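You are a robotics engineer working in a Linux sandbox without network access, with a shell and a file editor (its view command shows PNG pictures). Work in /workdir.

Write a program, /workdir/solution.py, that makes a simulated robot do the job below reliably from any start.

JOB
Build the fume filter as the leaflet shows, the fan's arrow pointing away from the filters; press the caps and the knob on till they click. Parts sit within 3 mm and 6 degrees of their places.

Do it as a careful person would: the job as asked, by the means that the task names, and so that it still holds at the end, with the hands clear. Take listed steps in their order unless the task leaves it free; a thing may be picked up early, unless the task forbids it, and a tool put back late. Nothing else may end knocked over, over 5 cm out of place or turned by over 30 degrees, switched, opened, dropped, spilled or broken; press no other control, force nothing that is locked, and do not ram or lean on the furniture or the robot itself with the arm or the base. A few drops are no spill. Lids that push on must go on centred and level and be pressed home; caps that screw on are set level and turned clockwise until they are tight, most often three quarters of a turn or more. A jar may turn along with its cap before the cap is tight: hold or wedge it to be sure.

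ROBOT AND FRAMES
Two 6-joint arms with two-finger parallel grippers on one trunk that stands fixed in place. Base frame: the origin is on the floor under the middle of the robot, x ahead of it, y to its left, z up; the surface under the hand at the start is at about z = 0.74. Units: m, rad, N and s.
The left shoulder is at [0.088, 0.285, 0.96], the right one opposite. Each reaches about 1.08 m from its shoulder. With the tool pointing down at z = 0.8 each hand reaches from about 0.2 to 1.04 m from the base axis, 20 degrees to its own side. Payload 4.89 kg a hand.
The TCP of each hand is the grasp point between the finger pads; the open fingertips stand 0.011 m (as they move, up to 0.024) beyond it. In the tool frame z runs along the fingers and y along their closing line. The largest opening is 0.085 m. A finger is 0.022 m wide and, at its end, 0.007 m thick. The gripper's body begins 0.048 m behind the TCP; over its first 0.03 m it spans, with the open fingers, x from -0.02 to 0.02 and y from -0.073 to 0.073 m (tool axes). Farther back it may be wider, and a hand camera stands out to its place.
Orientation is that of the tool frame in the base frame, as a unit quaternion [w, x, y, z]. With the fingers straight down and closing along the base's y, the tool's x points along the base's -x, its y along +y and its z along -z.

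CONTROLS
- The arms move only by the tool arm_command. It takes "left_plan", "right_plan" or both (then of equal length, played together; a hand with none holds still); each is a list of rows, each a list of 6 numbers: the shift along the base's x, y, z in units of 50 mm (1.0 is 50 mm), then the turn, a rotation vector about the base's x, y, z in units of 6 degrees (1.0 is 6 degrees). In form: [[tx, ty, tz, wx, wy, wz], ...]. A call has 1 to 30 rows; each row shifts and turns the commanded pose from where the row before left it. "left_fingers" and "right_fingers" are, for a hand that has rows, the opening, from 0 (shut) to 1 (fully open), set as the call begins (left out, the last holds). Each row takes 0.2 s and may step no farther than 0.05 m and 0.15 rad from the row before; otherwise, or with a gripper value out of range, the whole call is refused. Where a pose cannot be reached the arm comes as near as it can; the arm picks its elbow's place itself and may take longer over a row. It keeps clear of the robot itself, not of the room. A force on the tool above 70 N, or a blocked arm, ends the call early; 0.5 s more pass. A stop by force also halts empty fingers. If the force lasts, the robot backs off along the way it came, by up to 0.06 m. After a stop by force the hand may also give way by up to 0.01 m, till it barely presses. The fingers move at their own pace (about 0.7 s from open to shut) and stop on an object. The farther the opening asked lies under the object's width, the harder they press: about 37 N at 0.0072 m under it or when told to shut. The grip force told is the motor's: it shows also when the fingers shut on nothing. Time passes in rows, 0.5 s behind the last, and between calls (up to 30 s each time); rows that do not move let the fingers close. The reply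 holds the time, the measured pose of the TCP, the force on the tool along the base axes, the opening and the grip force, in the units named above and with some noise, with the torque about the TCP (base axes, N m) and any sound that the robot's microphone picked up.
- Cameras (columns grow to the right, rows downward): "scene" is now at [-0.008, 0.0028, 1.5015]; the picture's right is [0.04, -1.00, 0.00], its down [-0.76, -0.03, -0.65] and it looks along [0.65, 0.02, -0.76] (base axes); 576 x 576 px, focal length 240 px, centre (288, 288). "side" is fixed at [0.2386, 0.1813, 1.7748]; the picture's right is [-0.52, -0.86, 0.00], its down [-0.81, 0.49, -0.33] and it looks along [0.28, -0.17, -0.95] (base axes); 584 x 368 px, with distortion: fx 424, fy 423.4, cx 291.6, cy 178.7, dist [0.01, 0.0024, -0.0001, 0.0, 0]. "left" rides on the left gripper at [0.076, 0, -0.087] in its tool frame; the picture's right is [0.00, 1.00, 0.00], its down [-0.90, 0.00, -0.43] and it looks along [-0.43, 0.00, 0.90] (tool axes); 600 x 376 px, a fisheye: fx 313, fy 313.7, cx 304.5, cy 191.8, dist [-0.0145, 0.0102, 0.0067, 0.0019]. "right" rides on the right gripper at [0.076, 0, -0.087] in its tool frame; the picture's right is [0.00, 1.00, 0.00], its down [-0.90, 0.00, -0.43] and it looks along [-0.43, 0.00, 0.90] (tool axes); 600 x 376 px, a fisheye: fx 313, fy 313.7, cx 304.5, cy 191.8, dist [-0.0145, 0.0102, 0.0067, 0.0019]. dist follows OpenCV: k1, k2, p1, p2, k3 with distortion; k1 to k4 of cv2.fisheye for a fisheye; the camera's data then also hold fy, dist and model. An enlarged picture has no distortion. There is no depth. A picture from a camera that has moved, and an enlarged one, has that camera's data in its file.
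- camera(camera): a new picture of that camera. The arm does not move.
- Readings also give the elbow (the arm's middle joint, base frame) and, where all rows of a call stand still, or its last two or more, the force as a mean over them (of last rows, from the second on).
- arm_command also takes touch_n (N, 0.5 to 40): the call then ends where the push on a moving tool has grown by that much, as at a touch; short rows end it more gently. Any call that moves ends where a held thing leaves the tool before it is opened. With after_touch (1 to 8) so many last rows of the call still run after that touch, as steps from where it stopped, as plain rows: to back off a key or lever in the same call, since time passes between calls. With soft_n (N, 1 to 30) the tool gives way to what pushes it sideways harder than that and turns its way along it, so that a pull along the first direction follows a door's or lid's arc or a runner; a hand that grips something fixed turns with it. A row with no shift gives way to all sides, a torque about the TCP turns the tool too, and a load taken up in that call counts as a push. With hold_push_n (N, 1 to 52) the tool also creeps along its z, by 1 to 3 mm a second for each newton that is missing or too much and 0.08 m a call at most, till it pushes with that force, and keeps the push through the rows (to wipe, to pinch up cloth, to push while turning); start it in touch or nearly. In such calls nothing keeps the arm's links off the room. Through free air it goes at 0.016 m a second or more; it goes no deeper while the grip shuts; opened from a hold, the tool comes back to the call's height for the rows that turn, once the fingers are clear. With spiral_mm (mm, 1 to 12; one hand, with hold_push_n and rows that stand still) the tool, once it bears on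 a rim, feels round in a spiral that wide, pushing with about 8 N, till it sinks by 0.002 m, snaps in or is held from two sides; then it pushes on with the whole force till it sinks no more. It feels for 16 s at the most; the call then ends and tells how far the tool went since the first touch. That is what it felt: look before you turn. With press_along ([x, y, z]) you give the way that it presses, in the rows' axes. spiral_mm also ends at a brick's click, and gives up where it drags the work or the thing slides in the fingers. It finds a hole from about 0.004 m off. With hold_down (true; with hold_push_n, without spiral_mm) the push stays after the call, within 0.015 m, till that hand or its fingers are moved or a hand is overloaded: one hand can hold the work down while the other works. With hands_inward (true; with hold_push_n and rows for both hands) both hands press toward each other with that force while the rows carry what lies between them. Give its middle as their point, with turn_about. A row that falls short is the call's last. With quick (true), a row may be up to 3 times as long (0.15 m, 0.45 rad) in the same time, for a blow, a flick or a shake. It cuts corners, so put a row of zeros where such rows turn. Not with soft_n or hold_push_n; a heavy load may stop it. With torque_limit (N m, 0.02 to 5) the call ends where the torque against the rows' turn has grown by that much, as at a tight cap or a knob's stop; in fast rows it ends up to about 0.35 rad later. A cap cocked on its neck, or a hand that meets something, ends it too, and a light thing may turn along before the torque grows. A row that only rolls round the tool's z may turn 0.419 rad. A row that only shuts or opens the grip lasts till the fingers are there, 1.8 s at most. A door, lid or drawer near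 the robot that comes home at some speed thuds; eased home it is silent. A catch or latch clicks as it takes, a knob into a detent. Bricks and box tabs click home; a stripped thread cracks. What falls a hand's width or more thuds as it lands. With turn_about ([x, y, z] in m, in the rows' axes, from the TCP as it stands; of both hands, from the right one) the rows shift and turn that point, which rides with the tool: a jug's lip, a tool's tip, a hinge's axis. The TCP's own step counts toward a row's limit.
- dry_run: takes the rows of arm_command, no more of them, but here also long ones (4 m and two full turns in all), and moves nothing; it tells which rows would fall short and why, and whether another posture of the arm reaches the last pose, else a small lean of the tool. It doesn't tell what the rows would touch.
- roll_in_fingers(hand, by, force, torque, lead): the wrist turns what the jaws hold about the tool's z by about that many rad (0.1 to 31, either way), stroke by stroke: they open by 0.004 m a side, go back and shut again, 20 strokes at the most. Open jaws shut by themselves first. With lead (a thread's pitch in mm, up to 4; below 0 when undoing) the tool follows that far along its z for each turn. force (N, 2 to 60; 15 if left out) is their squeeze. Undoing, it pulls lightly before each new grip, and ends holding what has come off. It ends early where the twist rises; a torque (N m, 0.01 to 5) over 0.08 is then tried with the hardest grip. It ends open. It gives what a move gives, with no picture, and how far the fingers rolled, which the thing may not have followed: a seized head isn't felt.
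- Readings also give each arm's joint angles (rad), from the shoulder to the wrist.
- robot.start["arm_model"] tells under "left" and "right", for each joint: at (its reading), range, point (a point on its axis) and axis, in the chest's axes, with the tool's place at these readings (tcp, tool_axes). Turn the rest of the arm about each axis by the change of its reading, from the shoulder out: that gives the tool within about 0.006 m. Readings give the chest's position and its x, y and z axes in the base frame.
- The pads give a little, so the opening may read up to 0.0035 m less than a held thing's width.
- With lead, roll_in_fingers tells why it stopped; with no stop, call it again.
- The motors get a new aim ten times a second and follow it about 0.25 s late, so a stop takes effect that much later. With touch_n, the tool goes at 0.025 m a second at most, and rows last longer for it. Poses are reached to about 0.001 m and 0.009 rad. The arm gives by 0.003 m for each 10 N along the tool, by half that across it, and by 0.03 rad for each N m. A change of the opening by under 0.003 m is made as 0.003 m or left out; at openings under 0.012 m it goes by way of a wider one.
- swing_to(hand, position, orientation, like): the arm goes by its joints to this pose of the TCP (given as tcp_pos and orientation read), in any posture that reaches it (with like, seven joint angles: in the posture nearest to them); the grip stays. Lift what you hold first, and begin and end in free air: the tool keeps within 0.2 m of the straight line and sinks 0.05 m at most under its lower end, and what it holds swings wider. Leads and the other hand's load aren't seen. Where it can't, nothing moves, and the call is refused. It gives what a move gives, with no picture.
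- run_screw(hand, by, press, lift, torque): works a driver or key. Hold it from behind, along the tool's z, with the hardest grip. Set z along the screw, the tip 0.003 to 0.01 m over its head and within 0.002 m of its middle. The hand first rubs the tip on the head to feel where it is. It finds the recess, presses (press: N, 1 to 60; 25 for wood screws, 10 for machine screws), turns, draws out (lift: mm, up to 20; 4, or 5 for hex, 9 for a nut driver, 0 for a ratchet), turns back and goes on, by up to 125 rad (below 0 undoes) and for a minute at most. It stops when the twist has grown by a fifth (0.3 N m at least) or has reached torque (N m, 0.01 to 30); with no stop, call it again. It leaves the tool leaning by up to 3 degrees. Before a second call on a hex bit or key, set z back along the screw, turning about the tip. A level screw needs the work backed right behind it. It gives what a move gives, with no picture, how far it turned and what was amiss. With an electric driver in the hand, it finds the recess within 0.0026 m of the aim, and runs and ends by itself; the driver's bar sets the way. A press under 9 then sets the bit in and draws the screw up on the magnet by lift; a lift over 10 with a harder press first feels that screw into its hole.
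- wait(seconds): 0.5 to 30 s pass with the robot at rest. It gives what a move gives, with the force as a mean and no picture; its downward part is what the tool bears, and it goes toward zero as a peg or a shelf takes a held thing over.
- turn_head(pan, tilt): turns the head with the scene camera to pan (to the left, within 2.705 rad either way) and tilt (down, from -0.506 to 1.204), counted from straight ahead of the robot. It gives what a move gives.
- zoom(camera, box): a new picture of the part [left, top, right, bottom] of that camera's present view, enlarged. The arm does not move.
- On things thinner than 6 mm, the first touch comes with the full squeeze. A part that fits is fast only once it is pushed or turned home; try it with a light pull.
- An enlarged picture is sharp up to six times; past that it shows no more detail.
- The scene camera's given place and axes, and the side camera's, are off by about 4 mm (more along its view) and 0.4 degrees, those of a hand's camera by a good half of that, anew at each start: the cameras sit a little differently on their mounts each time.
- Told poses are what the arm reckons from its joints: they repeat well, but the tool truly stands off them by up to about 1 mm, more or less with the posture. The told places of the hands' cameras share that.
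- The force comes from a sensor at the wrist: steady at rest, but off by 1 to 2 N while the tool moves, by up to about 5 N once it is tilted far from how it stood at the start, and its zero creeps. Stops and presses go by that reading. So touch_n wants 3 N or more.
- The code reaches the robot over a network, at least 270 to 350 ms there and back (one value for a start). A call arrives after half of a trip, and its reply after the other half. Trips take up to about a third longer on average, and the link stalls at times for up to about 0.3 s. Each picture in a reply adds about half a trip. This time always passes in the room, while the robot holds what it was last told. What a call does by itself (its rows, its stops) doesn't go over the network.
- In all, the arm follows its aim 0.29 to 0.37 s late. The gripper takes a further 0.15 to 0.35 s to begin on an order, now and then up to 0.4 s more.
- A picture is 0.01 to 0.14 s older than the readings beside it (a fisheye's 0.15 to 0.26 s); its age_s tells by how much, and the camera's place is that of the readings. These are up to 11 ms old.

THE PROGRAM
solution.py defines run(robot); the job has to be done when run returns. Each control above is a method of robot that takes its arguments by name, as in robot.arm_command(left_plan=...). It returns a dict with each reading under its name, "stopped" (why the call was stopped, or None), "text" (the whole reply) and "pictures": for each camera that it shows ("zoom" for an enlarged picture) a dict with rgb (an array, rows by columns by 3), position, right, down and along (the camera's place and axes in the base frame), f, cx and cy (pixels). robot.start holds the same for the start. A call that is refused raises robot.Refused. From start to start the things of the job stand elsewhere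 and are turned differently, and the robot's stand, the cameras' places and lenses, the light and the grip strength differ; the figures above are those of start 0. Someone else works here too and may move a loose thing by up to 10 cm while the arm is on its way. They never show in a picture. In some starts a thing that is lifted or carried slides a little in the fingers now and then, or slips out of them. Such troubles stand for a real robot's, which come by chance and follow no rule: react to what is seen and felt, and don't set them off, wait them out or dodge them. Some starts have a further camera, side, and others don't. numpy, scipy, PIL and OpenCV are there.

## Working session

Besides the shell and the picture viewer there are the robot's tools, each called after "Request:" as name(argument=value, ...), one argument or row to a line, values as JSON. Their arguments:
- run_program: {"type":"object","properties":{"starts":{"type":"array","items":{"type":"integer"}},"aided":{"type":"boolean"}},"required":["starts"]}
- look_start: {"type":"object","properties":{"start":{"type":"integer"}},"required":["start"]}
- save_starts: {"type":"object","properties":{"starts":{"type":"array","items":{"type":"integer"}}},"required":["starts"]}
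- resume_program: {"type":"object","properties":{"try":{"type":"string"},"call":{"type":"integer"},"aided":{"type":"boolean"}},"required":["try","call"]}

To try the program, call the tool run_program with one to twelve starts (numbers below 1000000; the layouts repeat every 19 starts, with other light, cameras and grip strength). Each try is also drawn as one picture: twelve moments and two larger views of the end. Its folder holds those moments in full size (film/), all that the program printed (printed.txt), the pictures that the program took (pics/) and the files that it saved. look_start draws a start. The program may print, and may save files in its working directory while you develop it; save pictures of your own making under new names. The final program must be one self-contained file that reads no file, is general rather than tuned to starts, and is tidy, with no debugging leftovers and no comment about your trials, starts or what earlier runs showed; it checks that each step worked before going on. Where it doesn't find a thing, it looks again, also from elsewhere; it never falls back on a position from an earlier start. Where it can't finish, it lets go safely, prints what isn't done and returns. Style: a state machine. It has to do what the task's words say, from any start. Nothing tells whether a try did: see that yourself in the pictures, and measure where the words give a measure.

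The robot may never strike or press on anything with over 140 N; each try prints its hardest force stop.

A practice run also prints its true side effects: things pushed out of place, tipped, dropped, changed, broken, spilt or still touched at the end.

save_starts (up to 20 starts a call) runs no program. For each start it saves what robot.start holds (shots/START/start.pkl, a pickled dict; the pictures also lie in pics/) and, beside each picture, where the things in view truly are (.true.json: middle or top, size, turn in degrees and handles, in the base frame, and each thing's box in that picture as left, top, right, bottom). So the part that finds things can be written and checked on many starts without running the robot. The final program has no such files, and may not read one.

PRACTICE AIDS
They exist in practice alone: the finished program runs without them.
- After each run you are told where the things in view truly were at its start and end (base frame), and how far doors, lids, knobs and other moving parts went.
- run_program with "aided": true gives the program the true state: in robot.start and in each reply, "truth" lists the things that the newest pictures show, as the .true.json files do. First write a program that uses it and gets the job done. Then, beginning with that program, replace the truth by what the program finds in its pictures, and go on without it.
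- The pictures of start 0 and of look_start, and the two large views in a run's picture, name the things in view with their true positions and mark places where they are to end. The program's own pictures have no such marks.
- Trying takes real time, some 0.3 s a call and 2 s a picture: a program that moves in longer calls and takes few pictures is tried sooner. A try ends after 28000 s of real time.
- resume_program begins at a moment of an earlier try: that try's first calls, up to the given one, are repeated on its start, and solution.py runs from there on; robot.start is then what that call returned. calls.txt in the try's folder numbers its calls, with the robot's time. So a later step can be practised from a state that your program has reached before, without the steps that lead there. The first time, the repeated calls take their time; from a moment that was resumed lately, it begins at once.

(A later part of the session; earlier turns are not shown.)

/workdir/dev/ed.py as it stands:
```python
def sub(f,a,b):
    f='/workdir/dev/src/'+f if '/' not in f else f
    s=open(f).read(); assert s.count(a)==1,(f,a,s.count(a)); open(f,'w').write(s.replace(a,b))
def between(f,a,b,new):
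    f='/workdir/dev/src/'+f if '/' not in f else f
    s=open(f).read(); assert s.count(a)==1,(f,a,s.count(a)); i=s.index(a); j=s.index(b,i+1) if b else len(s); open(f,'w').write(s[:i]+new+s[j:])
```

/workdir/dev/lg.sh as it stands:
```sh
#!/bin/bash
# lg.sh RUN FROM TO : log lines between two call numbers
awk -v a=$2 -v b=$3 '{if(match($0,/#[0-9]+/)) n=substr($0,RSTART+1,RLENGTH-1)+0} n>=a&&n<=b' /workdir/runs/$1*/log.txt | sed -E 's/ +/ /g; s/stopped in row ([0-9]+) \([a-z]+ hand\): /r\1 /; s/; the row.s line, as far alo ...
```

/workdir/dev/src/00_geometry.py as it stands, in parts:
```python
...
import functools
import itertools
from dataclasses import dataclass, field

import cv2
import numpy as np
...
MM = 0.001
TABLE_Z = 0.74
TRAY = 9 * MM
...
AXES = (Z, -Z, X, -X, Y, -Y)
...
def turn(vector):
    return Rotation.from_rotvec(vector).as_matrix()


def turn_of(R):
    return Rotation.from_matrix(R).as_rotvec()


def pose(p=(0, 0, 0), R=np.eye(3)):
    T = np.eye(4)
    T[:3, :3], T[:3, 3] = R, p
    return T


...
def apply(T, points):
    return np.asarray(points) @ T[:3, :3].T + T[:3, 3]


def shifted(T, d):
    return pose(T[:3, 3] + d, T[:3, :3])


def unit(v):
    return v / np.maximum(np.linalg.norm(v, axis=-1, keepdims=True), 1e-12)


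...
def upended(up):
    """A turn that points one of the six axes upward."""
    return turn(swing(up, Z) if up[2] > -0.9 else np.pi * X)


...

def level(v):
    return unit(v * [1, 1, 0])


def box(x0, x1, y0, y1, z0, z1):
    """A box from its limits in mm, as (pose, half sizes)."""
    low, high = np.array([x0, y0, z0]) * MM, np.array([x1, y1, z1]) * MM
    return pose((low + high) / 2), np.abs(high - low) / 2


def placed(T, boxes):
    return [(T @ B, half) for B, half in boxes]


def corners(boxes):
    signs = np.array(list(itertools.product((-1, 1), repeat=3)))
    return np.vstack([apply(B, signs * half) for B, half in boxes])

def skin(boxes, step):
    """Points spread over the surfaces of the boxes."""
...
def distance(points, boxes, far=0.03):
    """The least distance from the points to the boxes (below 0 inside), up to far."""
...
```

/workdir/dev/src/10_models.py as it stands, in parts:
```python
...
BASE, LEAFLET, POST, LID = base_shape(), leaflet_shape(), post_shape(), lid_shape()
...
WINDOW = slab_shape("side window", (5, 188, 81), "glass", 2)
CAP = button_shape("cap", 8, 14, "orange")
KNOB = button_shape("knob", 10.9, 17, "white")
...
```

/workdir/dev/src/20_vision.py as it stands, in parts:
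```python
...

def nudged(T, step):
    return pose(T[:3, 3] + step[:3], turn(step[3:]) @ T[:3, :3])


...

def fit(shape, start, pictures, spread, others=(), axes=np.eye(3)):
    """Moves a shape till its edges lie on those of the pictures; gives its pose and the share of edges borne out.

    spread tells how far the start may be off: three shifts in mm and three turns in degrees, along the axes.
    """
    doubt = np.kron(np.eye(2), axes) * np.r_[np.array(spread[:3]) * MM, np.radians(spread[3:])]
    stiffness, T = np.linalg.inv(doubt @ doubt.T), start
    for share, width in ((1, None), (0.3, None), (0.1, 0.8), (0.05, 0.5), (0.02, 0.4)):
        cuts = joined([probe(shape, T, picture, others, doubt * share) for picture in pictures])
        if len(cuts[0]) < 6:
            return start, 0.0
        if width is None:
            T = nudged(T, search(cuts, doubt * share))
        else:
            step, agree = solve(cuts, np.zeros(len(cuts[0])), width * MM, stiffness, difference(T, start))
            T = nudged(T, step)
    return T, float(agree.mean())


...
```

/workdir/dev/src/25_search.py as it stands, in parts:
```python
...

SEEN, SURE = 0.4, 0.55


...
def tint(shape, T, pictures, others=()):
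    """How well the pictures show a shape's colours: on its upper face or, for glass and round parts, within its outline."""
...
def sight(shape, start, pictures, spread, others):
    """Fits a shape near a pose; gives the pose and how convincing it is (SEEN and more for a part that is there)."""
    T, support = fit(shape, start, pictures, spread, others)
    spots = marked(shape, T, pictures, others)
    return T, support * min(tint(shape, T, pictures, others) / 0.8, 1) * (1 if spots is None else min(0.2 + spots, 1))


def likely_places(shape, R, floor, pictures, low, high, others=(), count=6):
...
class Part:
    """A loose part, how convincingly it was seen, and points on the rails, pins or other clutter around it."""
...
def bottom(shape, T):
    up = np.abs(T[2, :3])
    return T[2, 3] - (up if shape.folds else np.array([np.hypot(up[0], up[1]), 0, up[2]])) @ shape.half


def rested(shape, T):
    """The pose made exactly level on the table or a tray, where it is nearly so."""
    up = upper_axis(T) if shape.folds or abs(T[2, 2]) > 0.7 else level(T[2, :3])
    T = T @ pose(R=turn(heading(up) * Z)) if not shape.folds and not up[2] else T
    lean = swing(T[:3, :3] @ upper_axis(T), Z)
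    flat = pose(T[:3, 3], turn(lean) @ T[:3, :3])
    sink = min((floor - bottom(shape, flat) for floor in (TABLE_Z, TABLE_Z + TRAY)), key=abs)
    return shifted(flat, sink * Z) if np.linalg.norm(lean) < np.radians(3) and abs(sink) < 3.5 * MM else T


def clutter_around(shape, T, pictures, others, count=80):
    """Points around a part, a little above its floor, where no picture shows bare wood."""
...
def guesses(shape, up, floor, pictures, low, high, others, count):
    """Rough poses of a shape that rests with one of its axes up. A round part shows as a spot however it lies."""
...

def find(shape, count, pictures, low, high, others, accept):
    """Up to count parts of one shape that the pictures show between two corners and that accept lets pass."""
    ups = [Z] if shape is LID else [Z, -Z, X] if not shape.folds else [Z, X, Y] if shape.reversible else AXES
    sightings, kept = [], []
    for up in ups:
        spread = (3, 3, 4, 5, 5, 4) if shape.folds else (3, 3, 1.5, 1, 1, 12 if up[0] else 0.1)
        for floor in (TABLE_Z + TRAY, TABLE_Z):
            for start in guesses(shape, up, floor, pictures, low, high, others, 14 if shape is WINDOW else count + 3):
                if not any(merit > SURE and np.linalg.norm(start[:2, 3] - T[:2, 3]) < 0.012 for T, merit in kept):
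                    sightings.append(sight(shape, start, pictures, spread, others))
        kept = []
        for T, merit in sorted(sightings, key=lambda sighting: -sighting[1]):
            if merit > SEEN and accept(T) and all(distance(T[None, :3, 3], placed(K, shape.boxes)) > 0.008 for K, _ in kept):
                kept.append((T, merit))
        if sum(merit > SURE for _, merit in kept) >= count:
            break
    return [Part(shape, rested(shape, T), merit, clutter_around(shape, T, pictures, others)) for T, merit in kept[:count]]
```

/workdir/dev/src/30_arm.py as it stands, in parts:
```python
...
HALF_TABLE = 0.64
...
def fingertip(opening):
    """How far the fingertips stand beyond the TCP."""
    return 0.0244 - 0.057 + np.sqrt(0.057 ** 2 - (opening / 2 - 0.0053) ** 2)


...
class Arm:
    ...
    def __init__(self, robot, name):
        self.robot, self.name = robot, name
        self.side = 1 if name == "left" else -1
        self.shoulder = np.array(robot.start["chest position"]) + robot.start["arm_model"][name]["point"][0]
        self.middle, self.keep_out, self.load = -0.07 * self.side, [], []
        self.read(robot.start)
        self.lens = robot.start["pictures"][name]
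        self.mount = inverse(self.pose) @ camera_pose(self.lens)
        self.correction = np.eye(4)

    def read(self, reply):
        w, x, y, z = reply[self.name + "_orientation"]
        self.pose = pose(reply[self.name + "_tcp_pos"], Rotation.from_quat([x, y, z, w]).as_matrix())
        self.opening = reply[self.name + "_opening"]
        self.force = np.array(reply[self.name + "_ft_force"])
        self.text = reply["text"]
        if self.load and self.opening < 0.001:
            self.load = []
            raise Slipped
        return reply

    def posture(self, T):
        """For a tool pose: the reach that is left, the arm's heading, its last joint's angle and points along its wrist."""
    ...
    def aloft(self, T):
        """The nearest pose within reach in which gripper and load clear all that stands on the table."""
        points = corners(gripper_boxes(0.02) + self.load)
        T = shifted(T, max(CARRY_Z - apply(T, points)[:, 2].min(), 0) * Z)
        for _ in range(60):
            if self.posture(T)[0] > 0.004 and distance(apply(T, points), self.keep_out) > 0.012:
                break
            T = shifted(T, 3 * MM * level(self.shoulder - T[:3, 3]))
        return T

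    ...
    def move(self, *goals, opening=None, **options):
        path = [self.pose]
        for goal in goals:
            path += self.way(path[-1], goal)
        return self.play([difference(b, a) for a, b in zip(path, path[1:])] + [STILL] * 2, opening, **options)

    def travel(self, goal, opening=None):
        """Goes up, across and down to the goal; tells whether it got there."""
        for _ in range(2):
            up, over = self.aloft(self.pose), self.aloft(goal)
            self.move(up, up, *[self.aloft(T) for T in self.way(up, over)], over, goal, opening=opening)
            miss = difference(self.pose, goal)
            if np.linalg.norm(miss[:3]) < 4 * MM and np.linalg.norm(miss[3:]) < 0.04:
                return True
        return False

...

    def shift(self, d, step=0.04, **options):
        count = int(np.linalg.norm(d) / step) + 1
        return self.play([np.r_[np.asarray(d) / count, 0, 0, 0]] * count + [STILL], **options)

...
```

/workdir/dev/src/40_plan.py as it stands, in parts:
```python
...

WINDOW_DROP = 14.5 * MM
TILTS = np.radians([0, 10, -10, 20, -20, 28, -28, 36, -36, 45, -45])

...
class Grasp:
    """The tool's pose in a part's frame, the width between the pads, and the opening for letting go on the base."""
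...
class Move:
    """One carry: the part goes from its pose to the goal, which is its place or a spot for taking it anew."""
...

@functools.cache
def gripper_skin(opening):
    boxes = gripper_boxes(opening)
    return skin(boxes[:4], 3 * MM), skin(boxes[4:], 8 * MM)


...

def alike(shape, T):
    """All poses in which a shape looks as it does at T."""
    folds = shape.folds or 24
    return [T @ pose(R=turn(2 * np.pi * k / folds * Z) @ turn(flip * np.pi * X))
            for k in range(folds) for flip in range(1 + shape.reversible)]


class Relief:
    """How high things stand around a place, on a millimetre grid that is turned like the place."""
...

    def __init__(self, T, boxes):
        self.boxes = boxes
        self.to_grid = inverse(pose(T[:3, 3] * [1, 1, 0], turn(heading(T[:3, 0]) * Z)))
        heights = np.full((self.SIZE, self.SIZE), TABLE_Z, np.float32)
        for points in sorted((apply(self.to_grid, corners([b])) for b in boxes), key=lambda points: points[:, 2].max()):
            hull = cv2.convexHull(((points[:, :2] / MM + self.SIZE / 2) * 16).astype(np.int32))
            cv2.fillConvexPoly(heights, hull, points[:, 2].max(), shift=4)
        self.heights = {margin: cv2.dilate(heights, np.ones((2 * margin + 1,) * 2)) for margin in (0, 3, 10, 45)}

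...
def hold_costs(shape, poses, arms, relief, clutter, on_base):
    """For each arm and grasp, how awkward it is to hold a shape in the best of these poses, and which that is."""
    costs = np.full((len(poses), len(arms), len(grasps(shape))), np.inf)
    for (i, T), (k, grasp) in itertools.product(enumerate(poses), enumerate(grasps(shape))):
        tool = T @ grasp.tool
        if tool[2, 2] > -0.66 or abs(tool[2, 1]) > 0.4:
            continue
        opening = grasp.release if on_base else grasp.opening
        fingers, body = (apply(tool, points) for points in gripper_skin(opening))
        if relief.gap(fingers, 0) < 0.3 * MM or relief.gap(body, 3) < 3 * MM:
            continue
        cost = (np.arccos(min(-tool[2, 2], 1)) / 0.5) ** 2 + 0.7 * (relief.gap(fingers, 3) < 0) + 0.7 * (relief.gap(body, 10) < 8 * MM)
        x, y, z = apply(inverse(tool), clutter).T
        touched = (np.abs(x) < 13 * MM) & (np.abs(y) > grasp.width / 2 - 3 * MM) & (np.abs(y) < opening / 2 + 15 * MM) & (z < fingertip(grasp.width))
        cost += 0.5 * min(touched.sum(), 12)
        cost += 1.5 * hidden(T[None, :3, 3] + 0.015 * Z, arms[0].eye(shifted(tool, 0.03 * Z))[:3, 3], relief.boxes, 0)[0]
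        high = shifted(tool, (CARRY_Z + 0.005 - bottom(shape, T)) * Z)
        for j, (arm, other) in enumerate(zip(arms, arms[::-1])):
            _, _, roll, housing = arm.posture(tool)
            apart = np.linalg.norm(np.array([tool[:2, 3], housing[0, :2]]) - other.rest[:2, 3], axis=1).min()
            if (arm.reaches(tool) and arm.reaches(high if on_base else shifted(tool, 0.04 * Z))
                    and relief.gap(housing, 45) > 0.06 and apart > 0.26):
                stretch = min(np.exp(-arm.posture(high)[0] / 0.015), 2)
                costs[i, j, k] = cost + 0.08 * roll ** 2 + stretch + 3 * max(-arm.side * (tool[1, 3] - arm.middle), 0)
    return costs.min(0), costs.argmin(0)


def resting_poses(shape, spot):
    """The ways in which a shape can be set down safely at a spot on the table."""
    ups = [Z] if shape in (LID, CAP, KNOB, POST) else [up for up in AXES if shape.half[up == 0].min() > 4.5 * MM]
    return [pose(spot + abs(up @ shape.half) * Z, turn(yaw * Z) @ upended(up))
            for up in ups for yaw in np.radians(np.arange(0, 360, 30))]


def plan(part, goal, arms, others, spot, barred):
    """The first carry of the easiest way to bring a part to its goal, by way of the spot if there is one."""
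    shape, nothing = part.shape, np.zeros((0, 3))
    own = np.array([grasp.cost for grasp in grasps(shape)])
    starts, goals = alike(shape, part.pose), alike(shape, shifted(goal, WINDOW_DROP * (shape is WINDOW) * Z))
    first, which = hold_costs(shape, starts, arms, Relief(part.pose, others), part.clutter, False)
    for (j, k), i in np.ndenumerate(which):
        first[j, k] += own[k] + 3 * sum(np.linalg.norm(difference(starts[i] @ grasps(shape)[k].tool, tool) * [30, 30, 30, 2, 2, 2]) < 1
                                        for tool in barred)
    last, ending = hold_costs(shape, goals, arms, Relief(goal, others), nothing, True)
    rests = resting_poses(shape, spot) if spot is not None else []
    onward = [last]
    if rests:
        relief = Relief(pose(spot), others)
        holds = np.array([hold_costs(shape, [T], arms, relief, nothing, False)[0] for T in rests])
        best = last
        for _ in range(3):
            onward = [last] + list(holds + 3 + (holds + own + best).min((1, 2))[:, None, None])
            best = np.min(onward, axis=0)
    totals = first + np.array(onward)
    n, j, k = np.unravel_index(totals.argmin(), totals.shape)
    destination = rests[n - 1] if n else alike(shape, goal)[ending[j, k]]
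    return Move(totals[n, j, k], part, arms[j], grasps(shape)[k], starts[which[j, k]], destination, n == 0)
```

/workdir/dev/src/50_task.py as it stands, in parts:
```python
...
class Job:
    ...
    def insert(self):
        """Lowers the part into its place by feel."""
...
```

View /workdir/pics/m.png

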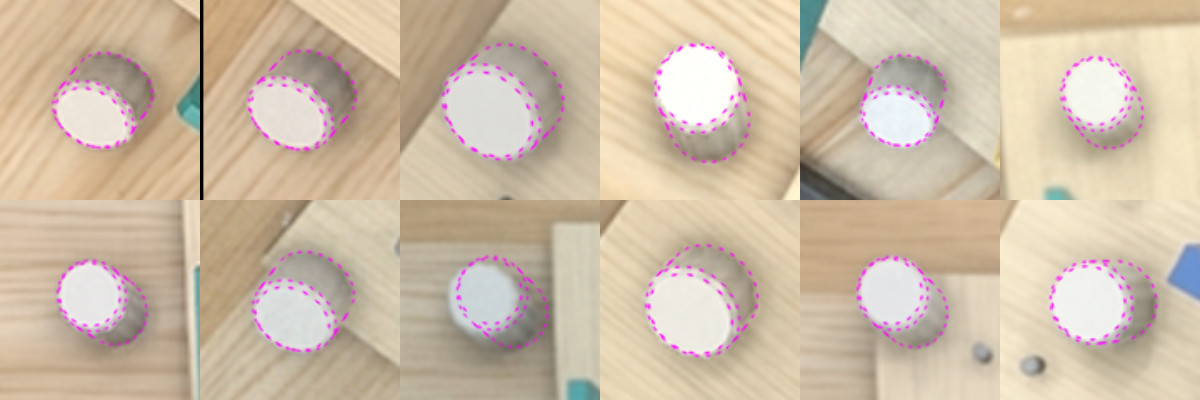

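```bash
cd /workdir && cat > /tmp/e1.py <<'EOF'
import sys; sys.path.insert(0,'/workdir/dev')
from ed import *
sub('00_geometry.py','import itertools\nfrom dataclasses import dataclass, field\n','import itertools\nfrom collections import Counter\nfrom dataclasses import dataclass\n')
sub('00_geometry.py','''def level(v):
    return unit(v * [1, 1, 0])
''','''def level(v):
    return unit(v * [1, 1, 0])


def nudged(T, step):
    return pose(T[:3, 3] + step[:3], turn(step[3:]) @ T[:3, :3])


def difference(A, B):
    """The shift and the turn that take pose B to pose A."""
    return np.r_[A[:3, 3] - B[:3, 3], turn_of(A[:3, :3] @ B[:3, :3].T)]


def near(A, B, shift, angle):
    off = difference(A, B)
    return np.linalg.norm(off[:3]) < shift and np.linalg.norm(off[3:]) < angle
''')
between('20_vision.py','def nudged(T, step):','def fit(','')
# ---- search
sub('25_search.py','SEEN, SURE = 0.4, 0.55\n','''SEEN, SURE = 0.45, 0.6
# Parts whose edges are faint score lower than the others by about this factor.
FAINT = {WINDOW: 0.8, CAP: 0.85, KNOB: 0.7}
''')
sub('25_search.py','''    return T, support * min(tint(shape, T, pictures, others) / 0.8, 1) * (1 if spots is None else min(0.2 + spots, 1))
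''','''    colours = min(tint(shape, T, pictures, others) / 0.8, 1) * (1 if spots is None else min(0.2 + spots, 1))
    return T, support * colours / FAINT.get(shape, 1)
''')
between('25_search.py','def find(shape',None,'''def find(shape, count, pictures, low, high, floors, others, accept):
    """Up to count parts of one shape that the pictures show between two corners and that accept lets pass."""
    ups = [Z] if shape is LID else [Z, -Z, X] if not shape.folds else [Z, X, Y] if shape.reversible else AXES
    sightings, kept = [], []
    for up in ups:
        spread = (3, 3, 4, 5, 5, 4) if shape.folds else (3, 3, 1.5, 1, 1, 12 if up[0] else 0.1)
        for floor in floors:
            for start in guesses(shape, up, floor, pictures, low, high, others, 14 if shape is WINDOW else count + 5):
                if accept(shape, start, -3 * MM) and not any(merit > SURE and near(start, T, 0.012, np.pi) for T, merit in kept):
                    sightings.append(sight(shape, start, pictures, spread, others))
        kept = []
        for T, merit in sorted(sightings, key=lambda sighting: -sighting[1]):
            if merit > SEEN and accept(shape, T, 0) and all(distance(core(shape, T), placed(K, shape.boxes)) > 0 for K, _ in kept):
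                kept.append((T, merit))
        if sum(merit > SURE for _, merit in kept) >= count:
            break
    return [Part(shape, rested(shape, T), merit, clutter_around(shape, T, pictures, others)) for T, merit in kept[:count]]


''')
sub('25_search.py','''def rested(shape, T):''','''def core(shape, T):
    """Points a little inside a shape's surface."""
    return apply(T, skin([(B, half - 2.4 * MM) for B, half in shape.boxes], 4 * MM))


def rested(shape, T):''')
# ---- arm
sub('30_arm.py','''        self.middle, self.keep_out, self.load = -0.07 * self.side, [], []
''','''        self.middle, self.keep_out, self.load, self.clicked = -0.07 * self.side, [], [], False
''')
sub('30_arm.py','''        self.force = np.array(reply[self.name + "_ft_force"])
        self.text = reply["text"]
        if self.load and self.opening < 0.001:
''','''        self.clicked |= any("heard" in line and ("snap" in line or "click" in line) for line in reply["text"].splitlines())
        if self.load and (self.opening < 0.001 or "left the tool" in str(reply["stopped"])):
''')
between('30_arm.py','        for _ in range(60):','        return T\n\n    def play','''        for _ in range(80):
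            left, _, _, housing = self.posture(T)
            if self.side * (housing[-1, 1] - self.middle) > HALF_TABLE:
                T = shifted(T, -3 * MM * self.side * Y)
            elif left < 0.004 or distance(apply(T, points), self.keep_out) < 0.012:
                T = shifted(T, 3 * MM * level(self.shoulder - T[:3, 3]))
            else:
                break
''')
between('30_arm.py','            self.move(up, up,','    def shift(','''            stopped = self.move(up, up, *[self.aloft(T) for T in self.way(up, over)], over, goal, opening=opening)
            if stopped or near(self.pose, goal, 4 * MM, 0.04):
                return not stopped
        return False

    def park(self):
        if not near(self.pose, self.aloft(self.rest), 0.03, 0.1):
            self.travel(self.aloft(self.rest))

''')
# ---- plan
sub('40_plan.py','WINDOW_DROP = 14.5 * MM\n','''# A window is held by its upper edge and let go this far above its seat: lower down the fingers would meet the filters.
WINDOW_DROP = 20.5 * MM
CLEAR_Z = TABLE_Z + 0.105
''')
between('40_plan.py','@functools.cache\ndef grasps(shape):','def alike(','''def round_grasps(shape):
    """Grasps of a cap or knob: the lower corner of the leaning fingertips goes down beside it almost to its floor."""
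    for (closing, up), tilt in itertools.product([(s * Y, up) for s in (1, -1) for up in AXES[:4]] + [(Z, X), (-Z, X)], TILTS):
        side, width, share = np.cross(up, closing), 2 * abs(closing @ shape.half), abs(tilt) / TILTS.max()
        R = turn(tilt * closing) @ np.c_[side, closing, -up]
        way = 1 if R[:, 0] @ up <= 0 else -1
        corner = ((2.5 - share) * MM - abs(up @ shape.half)) * up + way * (11 - 7 * share) * MM * side
        yield Grasp(pose(corner - R @ [way * 11 * MM, 0, fingertip(width)], R), width, 0.0)


@functools.cache
def grasps(shape):
    """Grasps over each face of a shape, leaning about the line along which the fingers close."""
    if not shape.folds:
        return list(round_grasps(shape))
    middle, half = (3 * MM * Z, np.array([38, 7, 11]) * MM) if shape is LID else (np.zeros(3), shape.half)
    depth = WINDOW_DROP - 0.5 * MM if shape is WINDOW else 22 * MM
    slides = (14,) if shape is WINDOW else (0, -18, 18) if shape.size[1] in (86, 88) else (0,)
    found = []
    for closing, up in itertools.product(AXES, [Z] if shape is LID else AXES):
        width, top = 2 * abs(closing @ half), abs(up @ half)
        if closing @ up or width > 0.082 or shape is LID and closing[0]:
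            continue
        side, inset = np.cross(up, closing), min(depth / 2, top)
        for tilt, slide in itertools.product(TILTS, slides):
            R = turn(tilt * closing) @ np.c_[side, closing, -up]
            reach = (min(depth, 2 * top - min(top, 2.5 * MM)) - inset - 11 * MM * abs(np.sin(tilt))) / np.cos(tilt)
            tool = pose(middle + (top - inset) * up + slide * MM * side + (reach - fingertip(width)) * R[:, 2], R)
            if abs(slide) * MM < abs(side @ half) and distance(apply(tool, gripper_skin(width)[1]), shape.boxes) > 2 * MM:
                found.append(Grasp(tool, width, 0.5 * (slide != slides[0]) + (width > 0.05)))
    return found


def hover(tool):
    """The pose above a grasp from which the fingers come down by feel."""
    up = unit(Z - tool[2, 1] * tool[:3, 1])
    return shifted(tool, max(0.035, CLEAR_Z + 0.025 - tool[2, 3]) * up)


''')
sub('40_plan.py','''    def __init__(self, T, boxes):
        self.boxes = boxes''','''    def __init__(self, T, boxes, floor=TABLE_Z):
        self.boxes = boxes''')
sub('40_plan.py','self.SIZE), TABLE_Z, np.float32)','self.SIZE), floor, np.float32)')
sub('40_plan.py','points[:, 2].max(), shift=4)','max(points[:, 2].max(), floor), shift=4)')
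sub('40_plan.py','high if on_base else shifted(tool, 0.04 * Z))','high if on_base else hover(tool))')
between('40_plan.py','def resting_poses(',None,'''def resting_poses(shape, spot):
    """The ways in which a shape can be set down safely at a spot on the table. A round part may drop a little."""
    ups = [Z] if shape in (LID, POST) else [up for up in AXES if shape.half[up == 0].min() > 4.5 * MM] if shape.folds else [Z, X]
    return [pose(spot + (abs(up @ shape.half) + 5.5 * MM * (not shape.folds)) * Z, turn(yaw * Z) @ upended(up))
            for up in ups for yaw in np.radians(np.arange(0, 360, 30))]


def plan(part, goal, arms, others, spot, barred):
    """The first carry of the easiest way to bring a part to its goal, by way of the spot if there is one."""
    shape, nothing = part.shape, np.zeros((0, 3))
    own = np.array([grasp.cost for grasp in grasps(shape)])
    starts, goals = alike(shape, part.pose), alike(shape, shifted(goal, WINDOW_DROP * (shape is WINDOW) * Z))
    floor = min(bottom(shape, part.pose), TABLE_Z + TRAY)
    first, which = hold_costs(shape, starts, arms, Relief(part.pose, others, floor), part.clutter, False)
    for (j, k), i in np.ndenumerate(which):
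        first[j, k] += own[k] + 3 * sum(near(starts[i] @ grasps(shape)[k].tool, tool, 0.025, 0.3) for tool in barred)
    last, ending = hold_costs(shape, goals, arms, Relief(goal, others), nothing, True)

    def finishing(T):
        """A part that has a top goes to the base only after it has been seen standing upright."""
        return last if shape.reversible or T[2, 2] > 0.9 else last + np.inf

    rests, by_rest = resting_poses(shape, spot) if spot is not None else [], []
    if rests:
        relief, onward = Relief(pose(spot), others), np.inf
        holds = np.array([hold_costs(shape, [T], arms, relief, nothing, False)[0] for T in rests])
        for _ in range(3):
            to_go = (holds + own + np.minimum([finishing(T) for T in rests], onward)).min((1, 2))
            by_rest = holds + 3 + to_go[:, None, None]
            onward = by_rest.min(0)
    totals = first + np.array([finishing(part.pose), *by_rest])
    n, j, k = np.unravel_index(totals.argmin(), totals.shape)
    destination = rests[n - 1] if n else alike(shape, goal)[ending[j, k]]
    return Move(totals[n, j, k], part, arms[j], grasps(shape)[k], starts[which[j, k]], destination, n == 0)


''')
EOF
python3 /tmp/e1.py && dev/lg.sh 012_start0 436 456 200 | grep -v fit; grep -h -o "heard.*" runs/012*/log.txt | sort | uniq -c; grep -h "left the tool" runs/012*/log.txt | cut -c1-300; dev/lg.sh 012_start41 196 222 130
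```

```text
 #436 1000s l 5r fingers=0.0 [ 579. 326.4 775.4] F [-0.9 1.3 -0.4] o 15.9 
 #437 1001s l 1r [ 579. 326.4 775.4] F [-0.7 1.1 -0.3] o 15.9 
 #438 1003s l 6r [ 578.3 326.8 815.9] F [ 0.1 1.1 -1. ] o 15.9 
carry [14 cap] #438 1003s cpu 134 
 #439 1008s l 17r [678.8 -73.4 900.6] F [-0.3 1.8 -0.3] o 15.9 
align [14 cap] #441 1008s cpu 134 
 #442 1010s l 5r [677.2 -73.1 904.6] F [-0.6 1.3 -0.7] o 15.9 
 #445 1013s l 5r [676.8 -73. 879. ] F [-0.2 1.4 -0.3] o 15.9 
 #446 1016s l 7r [677.6 -73. 878.7] F [-0.5 1.2 -0.2] o 15.9 
 #447 1018s l 7r [677.2 -72.8 878.5] F [-0.5 0.8 -0.3] o 15.9 
 settled 2 [ 0.07 0.04 -0.39] [-0.06 -0.16 -0.01]
insert [14 cap] #447 1018s cpu 134 height 12.8
 #448 1021s l 12r touch_n=6 [677. -72.8 866.9] F [ 0.1 1. 1.1] o 15.9 r12 TOUCH 
 #449 1024s l 10r _push_n=35 s_along=[ 0 0 -1] [677.7 -73. 864.2] F [-8. 6.8 34.5] o 15.9 heard: snap
release [14 cap] #449 1024s cpu 134 height -1.5
 #450 1027s l 5r fingers=0.23 [677.7 -73. 864.3] F [-0.3 1.2 0. ] o 19.7 
 #451 1028s l 1r [677.7 -73. 864.3] F [-0.4 1. 0. ] o 19.7 
 #452 1030s l 5r [676.7 -73.3 876. ] F [-0.8 1.3 -0.7] o 19.7 
check [14 cap] #452 1030s cpu 134 
 #453 1032s l 3r [676.5 -72.2 898.8] F [-0.7 1.6 -0.4] o 19.7 
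 #454 1035s l 5r fingers=1.0 [676.5 -72.3 898.7] F [-0.6 1.7 -0.5] o 85.3 
 #455 1036s l 1r [676.5 -72.3 898.7] F [-0.4 1.7 -0.8] o 85.3 
choose [15 cap] #456 1036s cpu 134 
approach [15 cap] #456 1036s cpu 143 left cost 0.0 final True tilt 0 at [591. 229. 756. 0. 0. -90.]
      5 heard: snap
    #99 293s r 6r  [ 793.2 -288.4  873.6] F [-0.2  0.9  0.3] o 0.0 stopped in row 6 (right hand): the held thing left the tool; the commanded pose is now the measured one 
    #259 660s l 5r  [ 841.7  256.5  873. ] F [-2.  -1.2 -0.9] o 0.0 stopped in row 5 (left hand): the held thing left the tool; the commanded pose is now the measured one hardest press of base, trunk or arm so far: 65 N stops so far: 2
 #196 530s l 1r [ 845.5 341.7 830.8] F [-0.5 -1.7 -1.2] o 22.1 hardest press of base, trunk or arm so far: 65 N stops so far: 2
 #197 532s l 6r [ 845.3 341.8 871.1] F [-1. -0.3 -1. ] o 22.1 hardest press of base, trunk or arm so far: 65 N stops so far: 2
carry [5 pleated filter] #197 532s cpu 109 
 #198 536s l 13r [ 842.9 85.1 956.5] F [-0.1 -0.2 -1.6] o 22.1 hardest press of base, trunk or arm so far: 65 N stops so far: 2
 fit#200 pleated filter s=0.6 q=0.60 [-0.13 0.63 0.01 0.08 -0.11 0.17]
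 fit#200 pleated filter s=6 q=0.56 [-3.69 0.18 14.52 0.43 1.48 0.01]
 fit#200 assembly s=6 q=0.79 [-0.4 -0.19 0.1 0.02 0.08 -0.01]
align [5 pleated filter] #200 536s cpu 110 
 #201 539s l 7r [ 842.8 85.2 856.8] F [-0.7 -0.6 -0.8] o 22.1 hardest press of base, trunk or arm so far: 65 N stops so far: 2
 fit#203 pleated filter s=0.6 q=0.75 [-0.3 0.25 0.01 0.38 -0.02 -0.03]
 fit#203 pleated filter s=6 q=0.90 [-0.32 0.32 0.04 0.72 -0.02 -0.21]
 fit#203 assembly s=1.5 q=0.81 [ 0.23 -0.23 -0.02 0.02 0.04 -0.05]
 #204 542s l 5r [ 823.5 81.4 846.8] F [-0.4 -0.2 -0.8] o 22.1 hardest press of base, trunk or arm so far: 65 N stops so far: 2
 #205 546s l 11r [ 823. 80.4 846.5] F [-0.9 -0.4 -0.1] o 22.1 hardest press of base, trunk or arm so far: 65 N stops so far: 2
 #206 549s l 11r [ 824.1 80.9 846.1] F [-1.3 -0.5 -0.6] o 22.1 hardest press of base, trunk or arm so far: 65 N stops so far: 2
 #207 552s l 11r [ 823.5 80.8 846. ] F [-1.4 -0.4 -0.5] o 22.1 hardest press of base, trunk or arm so far: 65 N stops so far: 2
 settled 3 [-0.06 -0.12 -0.53] [ 0.06 0.4 0.08]
insert [5 pleated filter] #207 552s cpu 110 height 12.5
 #208 554s l 11r touch_n=6 [ 823.7 80.5 840.4] F [-0.8 -0.2 0.5] o 22.1 r8 TOUCH hardest press of base, trunk or arm so far: 65 N 
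 #209 556s l 3r [ 823.4 80.5 850.8] F [-0.9 -0.8 -1.5] o 22.1 hardest press of base, trunk or arm so far: 65 N stops so far: 2
carry [5 pleated filter] #209 556s cpu 110 height 17.3
 #210 559s l 9r [ 842.3 84. 957.2] F [-1.1 -0.2 -1.2] o 22.1 hardest press of base, trunk or arm so far: 65 N stops so far: 2
 fit#212 pleated filter s=0.6 q=0.53 [ 1.43 0.57 0.76 0.12 -0.77 0.1 ]
 fit#212 pleated filter s=6 q=0.85 [ 0.07 0.59 6.69 -0.48 -0.24 0.12]
 fit#212 assembly s=6 q=0.81 [-0.25 0.46 0.14 0.04 0.06 0.04]
align [5 pleated filter] #212 559s cpu 110 
 #213 562s l 7r [ 843.6 84.3 863.5] F [-0.8 -0.3 -0.6] o 22.1 hardest press of base, trunk or arm so far: 65 N stops so far: 2
 fit#215 pleated filter s=0.6 q=0.90 [-0.15 -0.26 0.05 -0.09 -0.12 -0.13]
 fit#215 pleated filter s=6 q=0.91 [-0.16 -0.22 0.06 -0.15 -0.13 -0.21]
 fit#215 assembly s=1.5 q=0.81 [ 0.2 -0.26 0.03 0.02 0.04 -0.04]
 #216 566s l 5r [ 822.4 80.8 853.3] F [-0.7 0.2 -1. ] o 22.1 hardest press of base, trunk or arm so far: 65 N stops so far: 2
 #217 569s l 11r [ 823. 81.4 854. ] F [-0.6 -0.9 -0.7] o 22.1 hardest press of base, trunk or arm so far: 65 N stops so far: 2
 #218 572s l 11r [ 822.9 81.3 853.2] F [-1.2 0.1 -1. ] o 22.1 hardest press of base, trunk or arm so far: 65 N stops so far: 2
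 settled 2 [ 0.01 0.2 -0.25] [ 0.13 -0.15 0.09]
insert [5 pleated filter] #218 572s cpu 110 height 12.7
 #219 575s l 12r touch_n=6 [ 822.9 80.8 840.5] F [-1.4 -0.6 3.2] o 22.1 hardest press of base, trunk or arm so far: 65 N stops so 
release [5 pleated filter] #219 575s cpu 110 height 0.0
 #220 578s l 5r fingers=0.3 [ 822.9 80.8 840.6] F [-0.8 -0.8 -0.3] o 25.9 hardest press of base, trunk or arm so far: 65 N stops s
 #221 579s l 1r [ 822.9 80.8 840.5] F [-0.9 -0.8 -0.6] o 25.9 hardest press of base, trunk or arm so far: 65 N stops so far: 2
 #222 581s l 5r [ 822.9 80.9 867.9] F [-0.8 -0.4 -1.1] o 25.9 hardest press of base, trunk or arm so far: 65 N stops so far: 2
check [5 pleated filter] #222 581s cpu 110 
```

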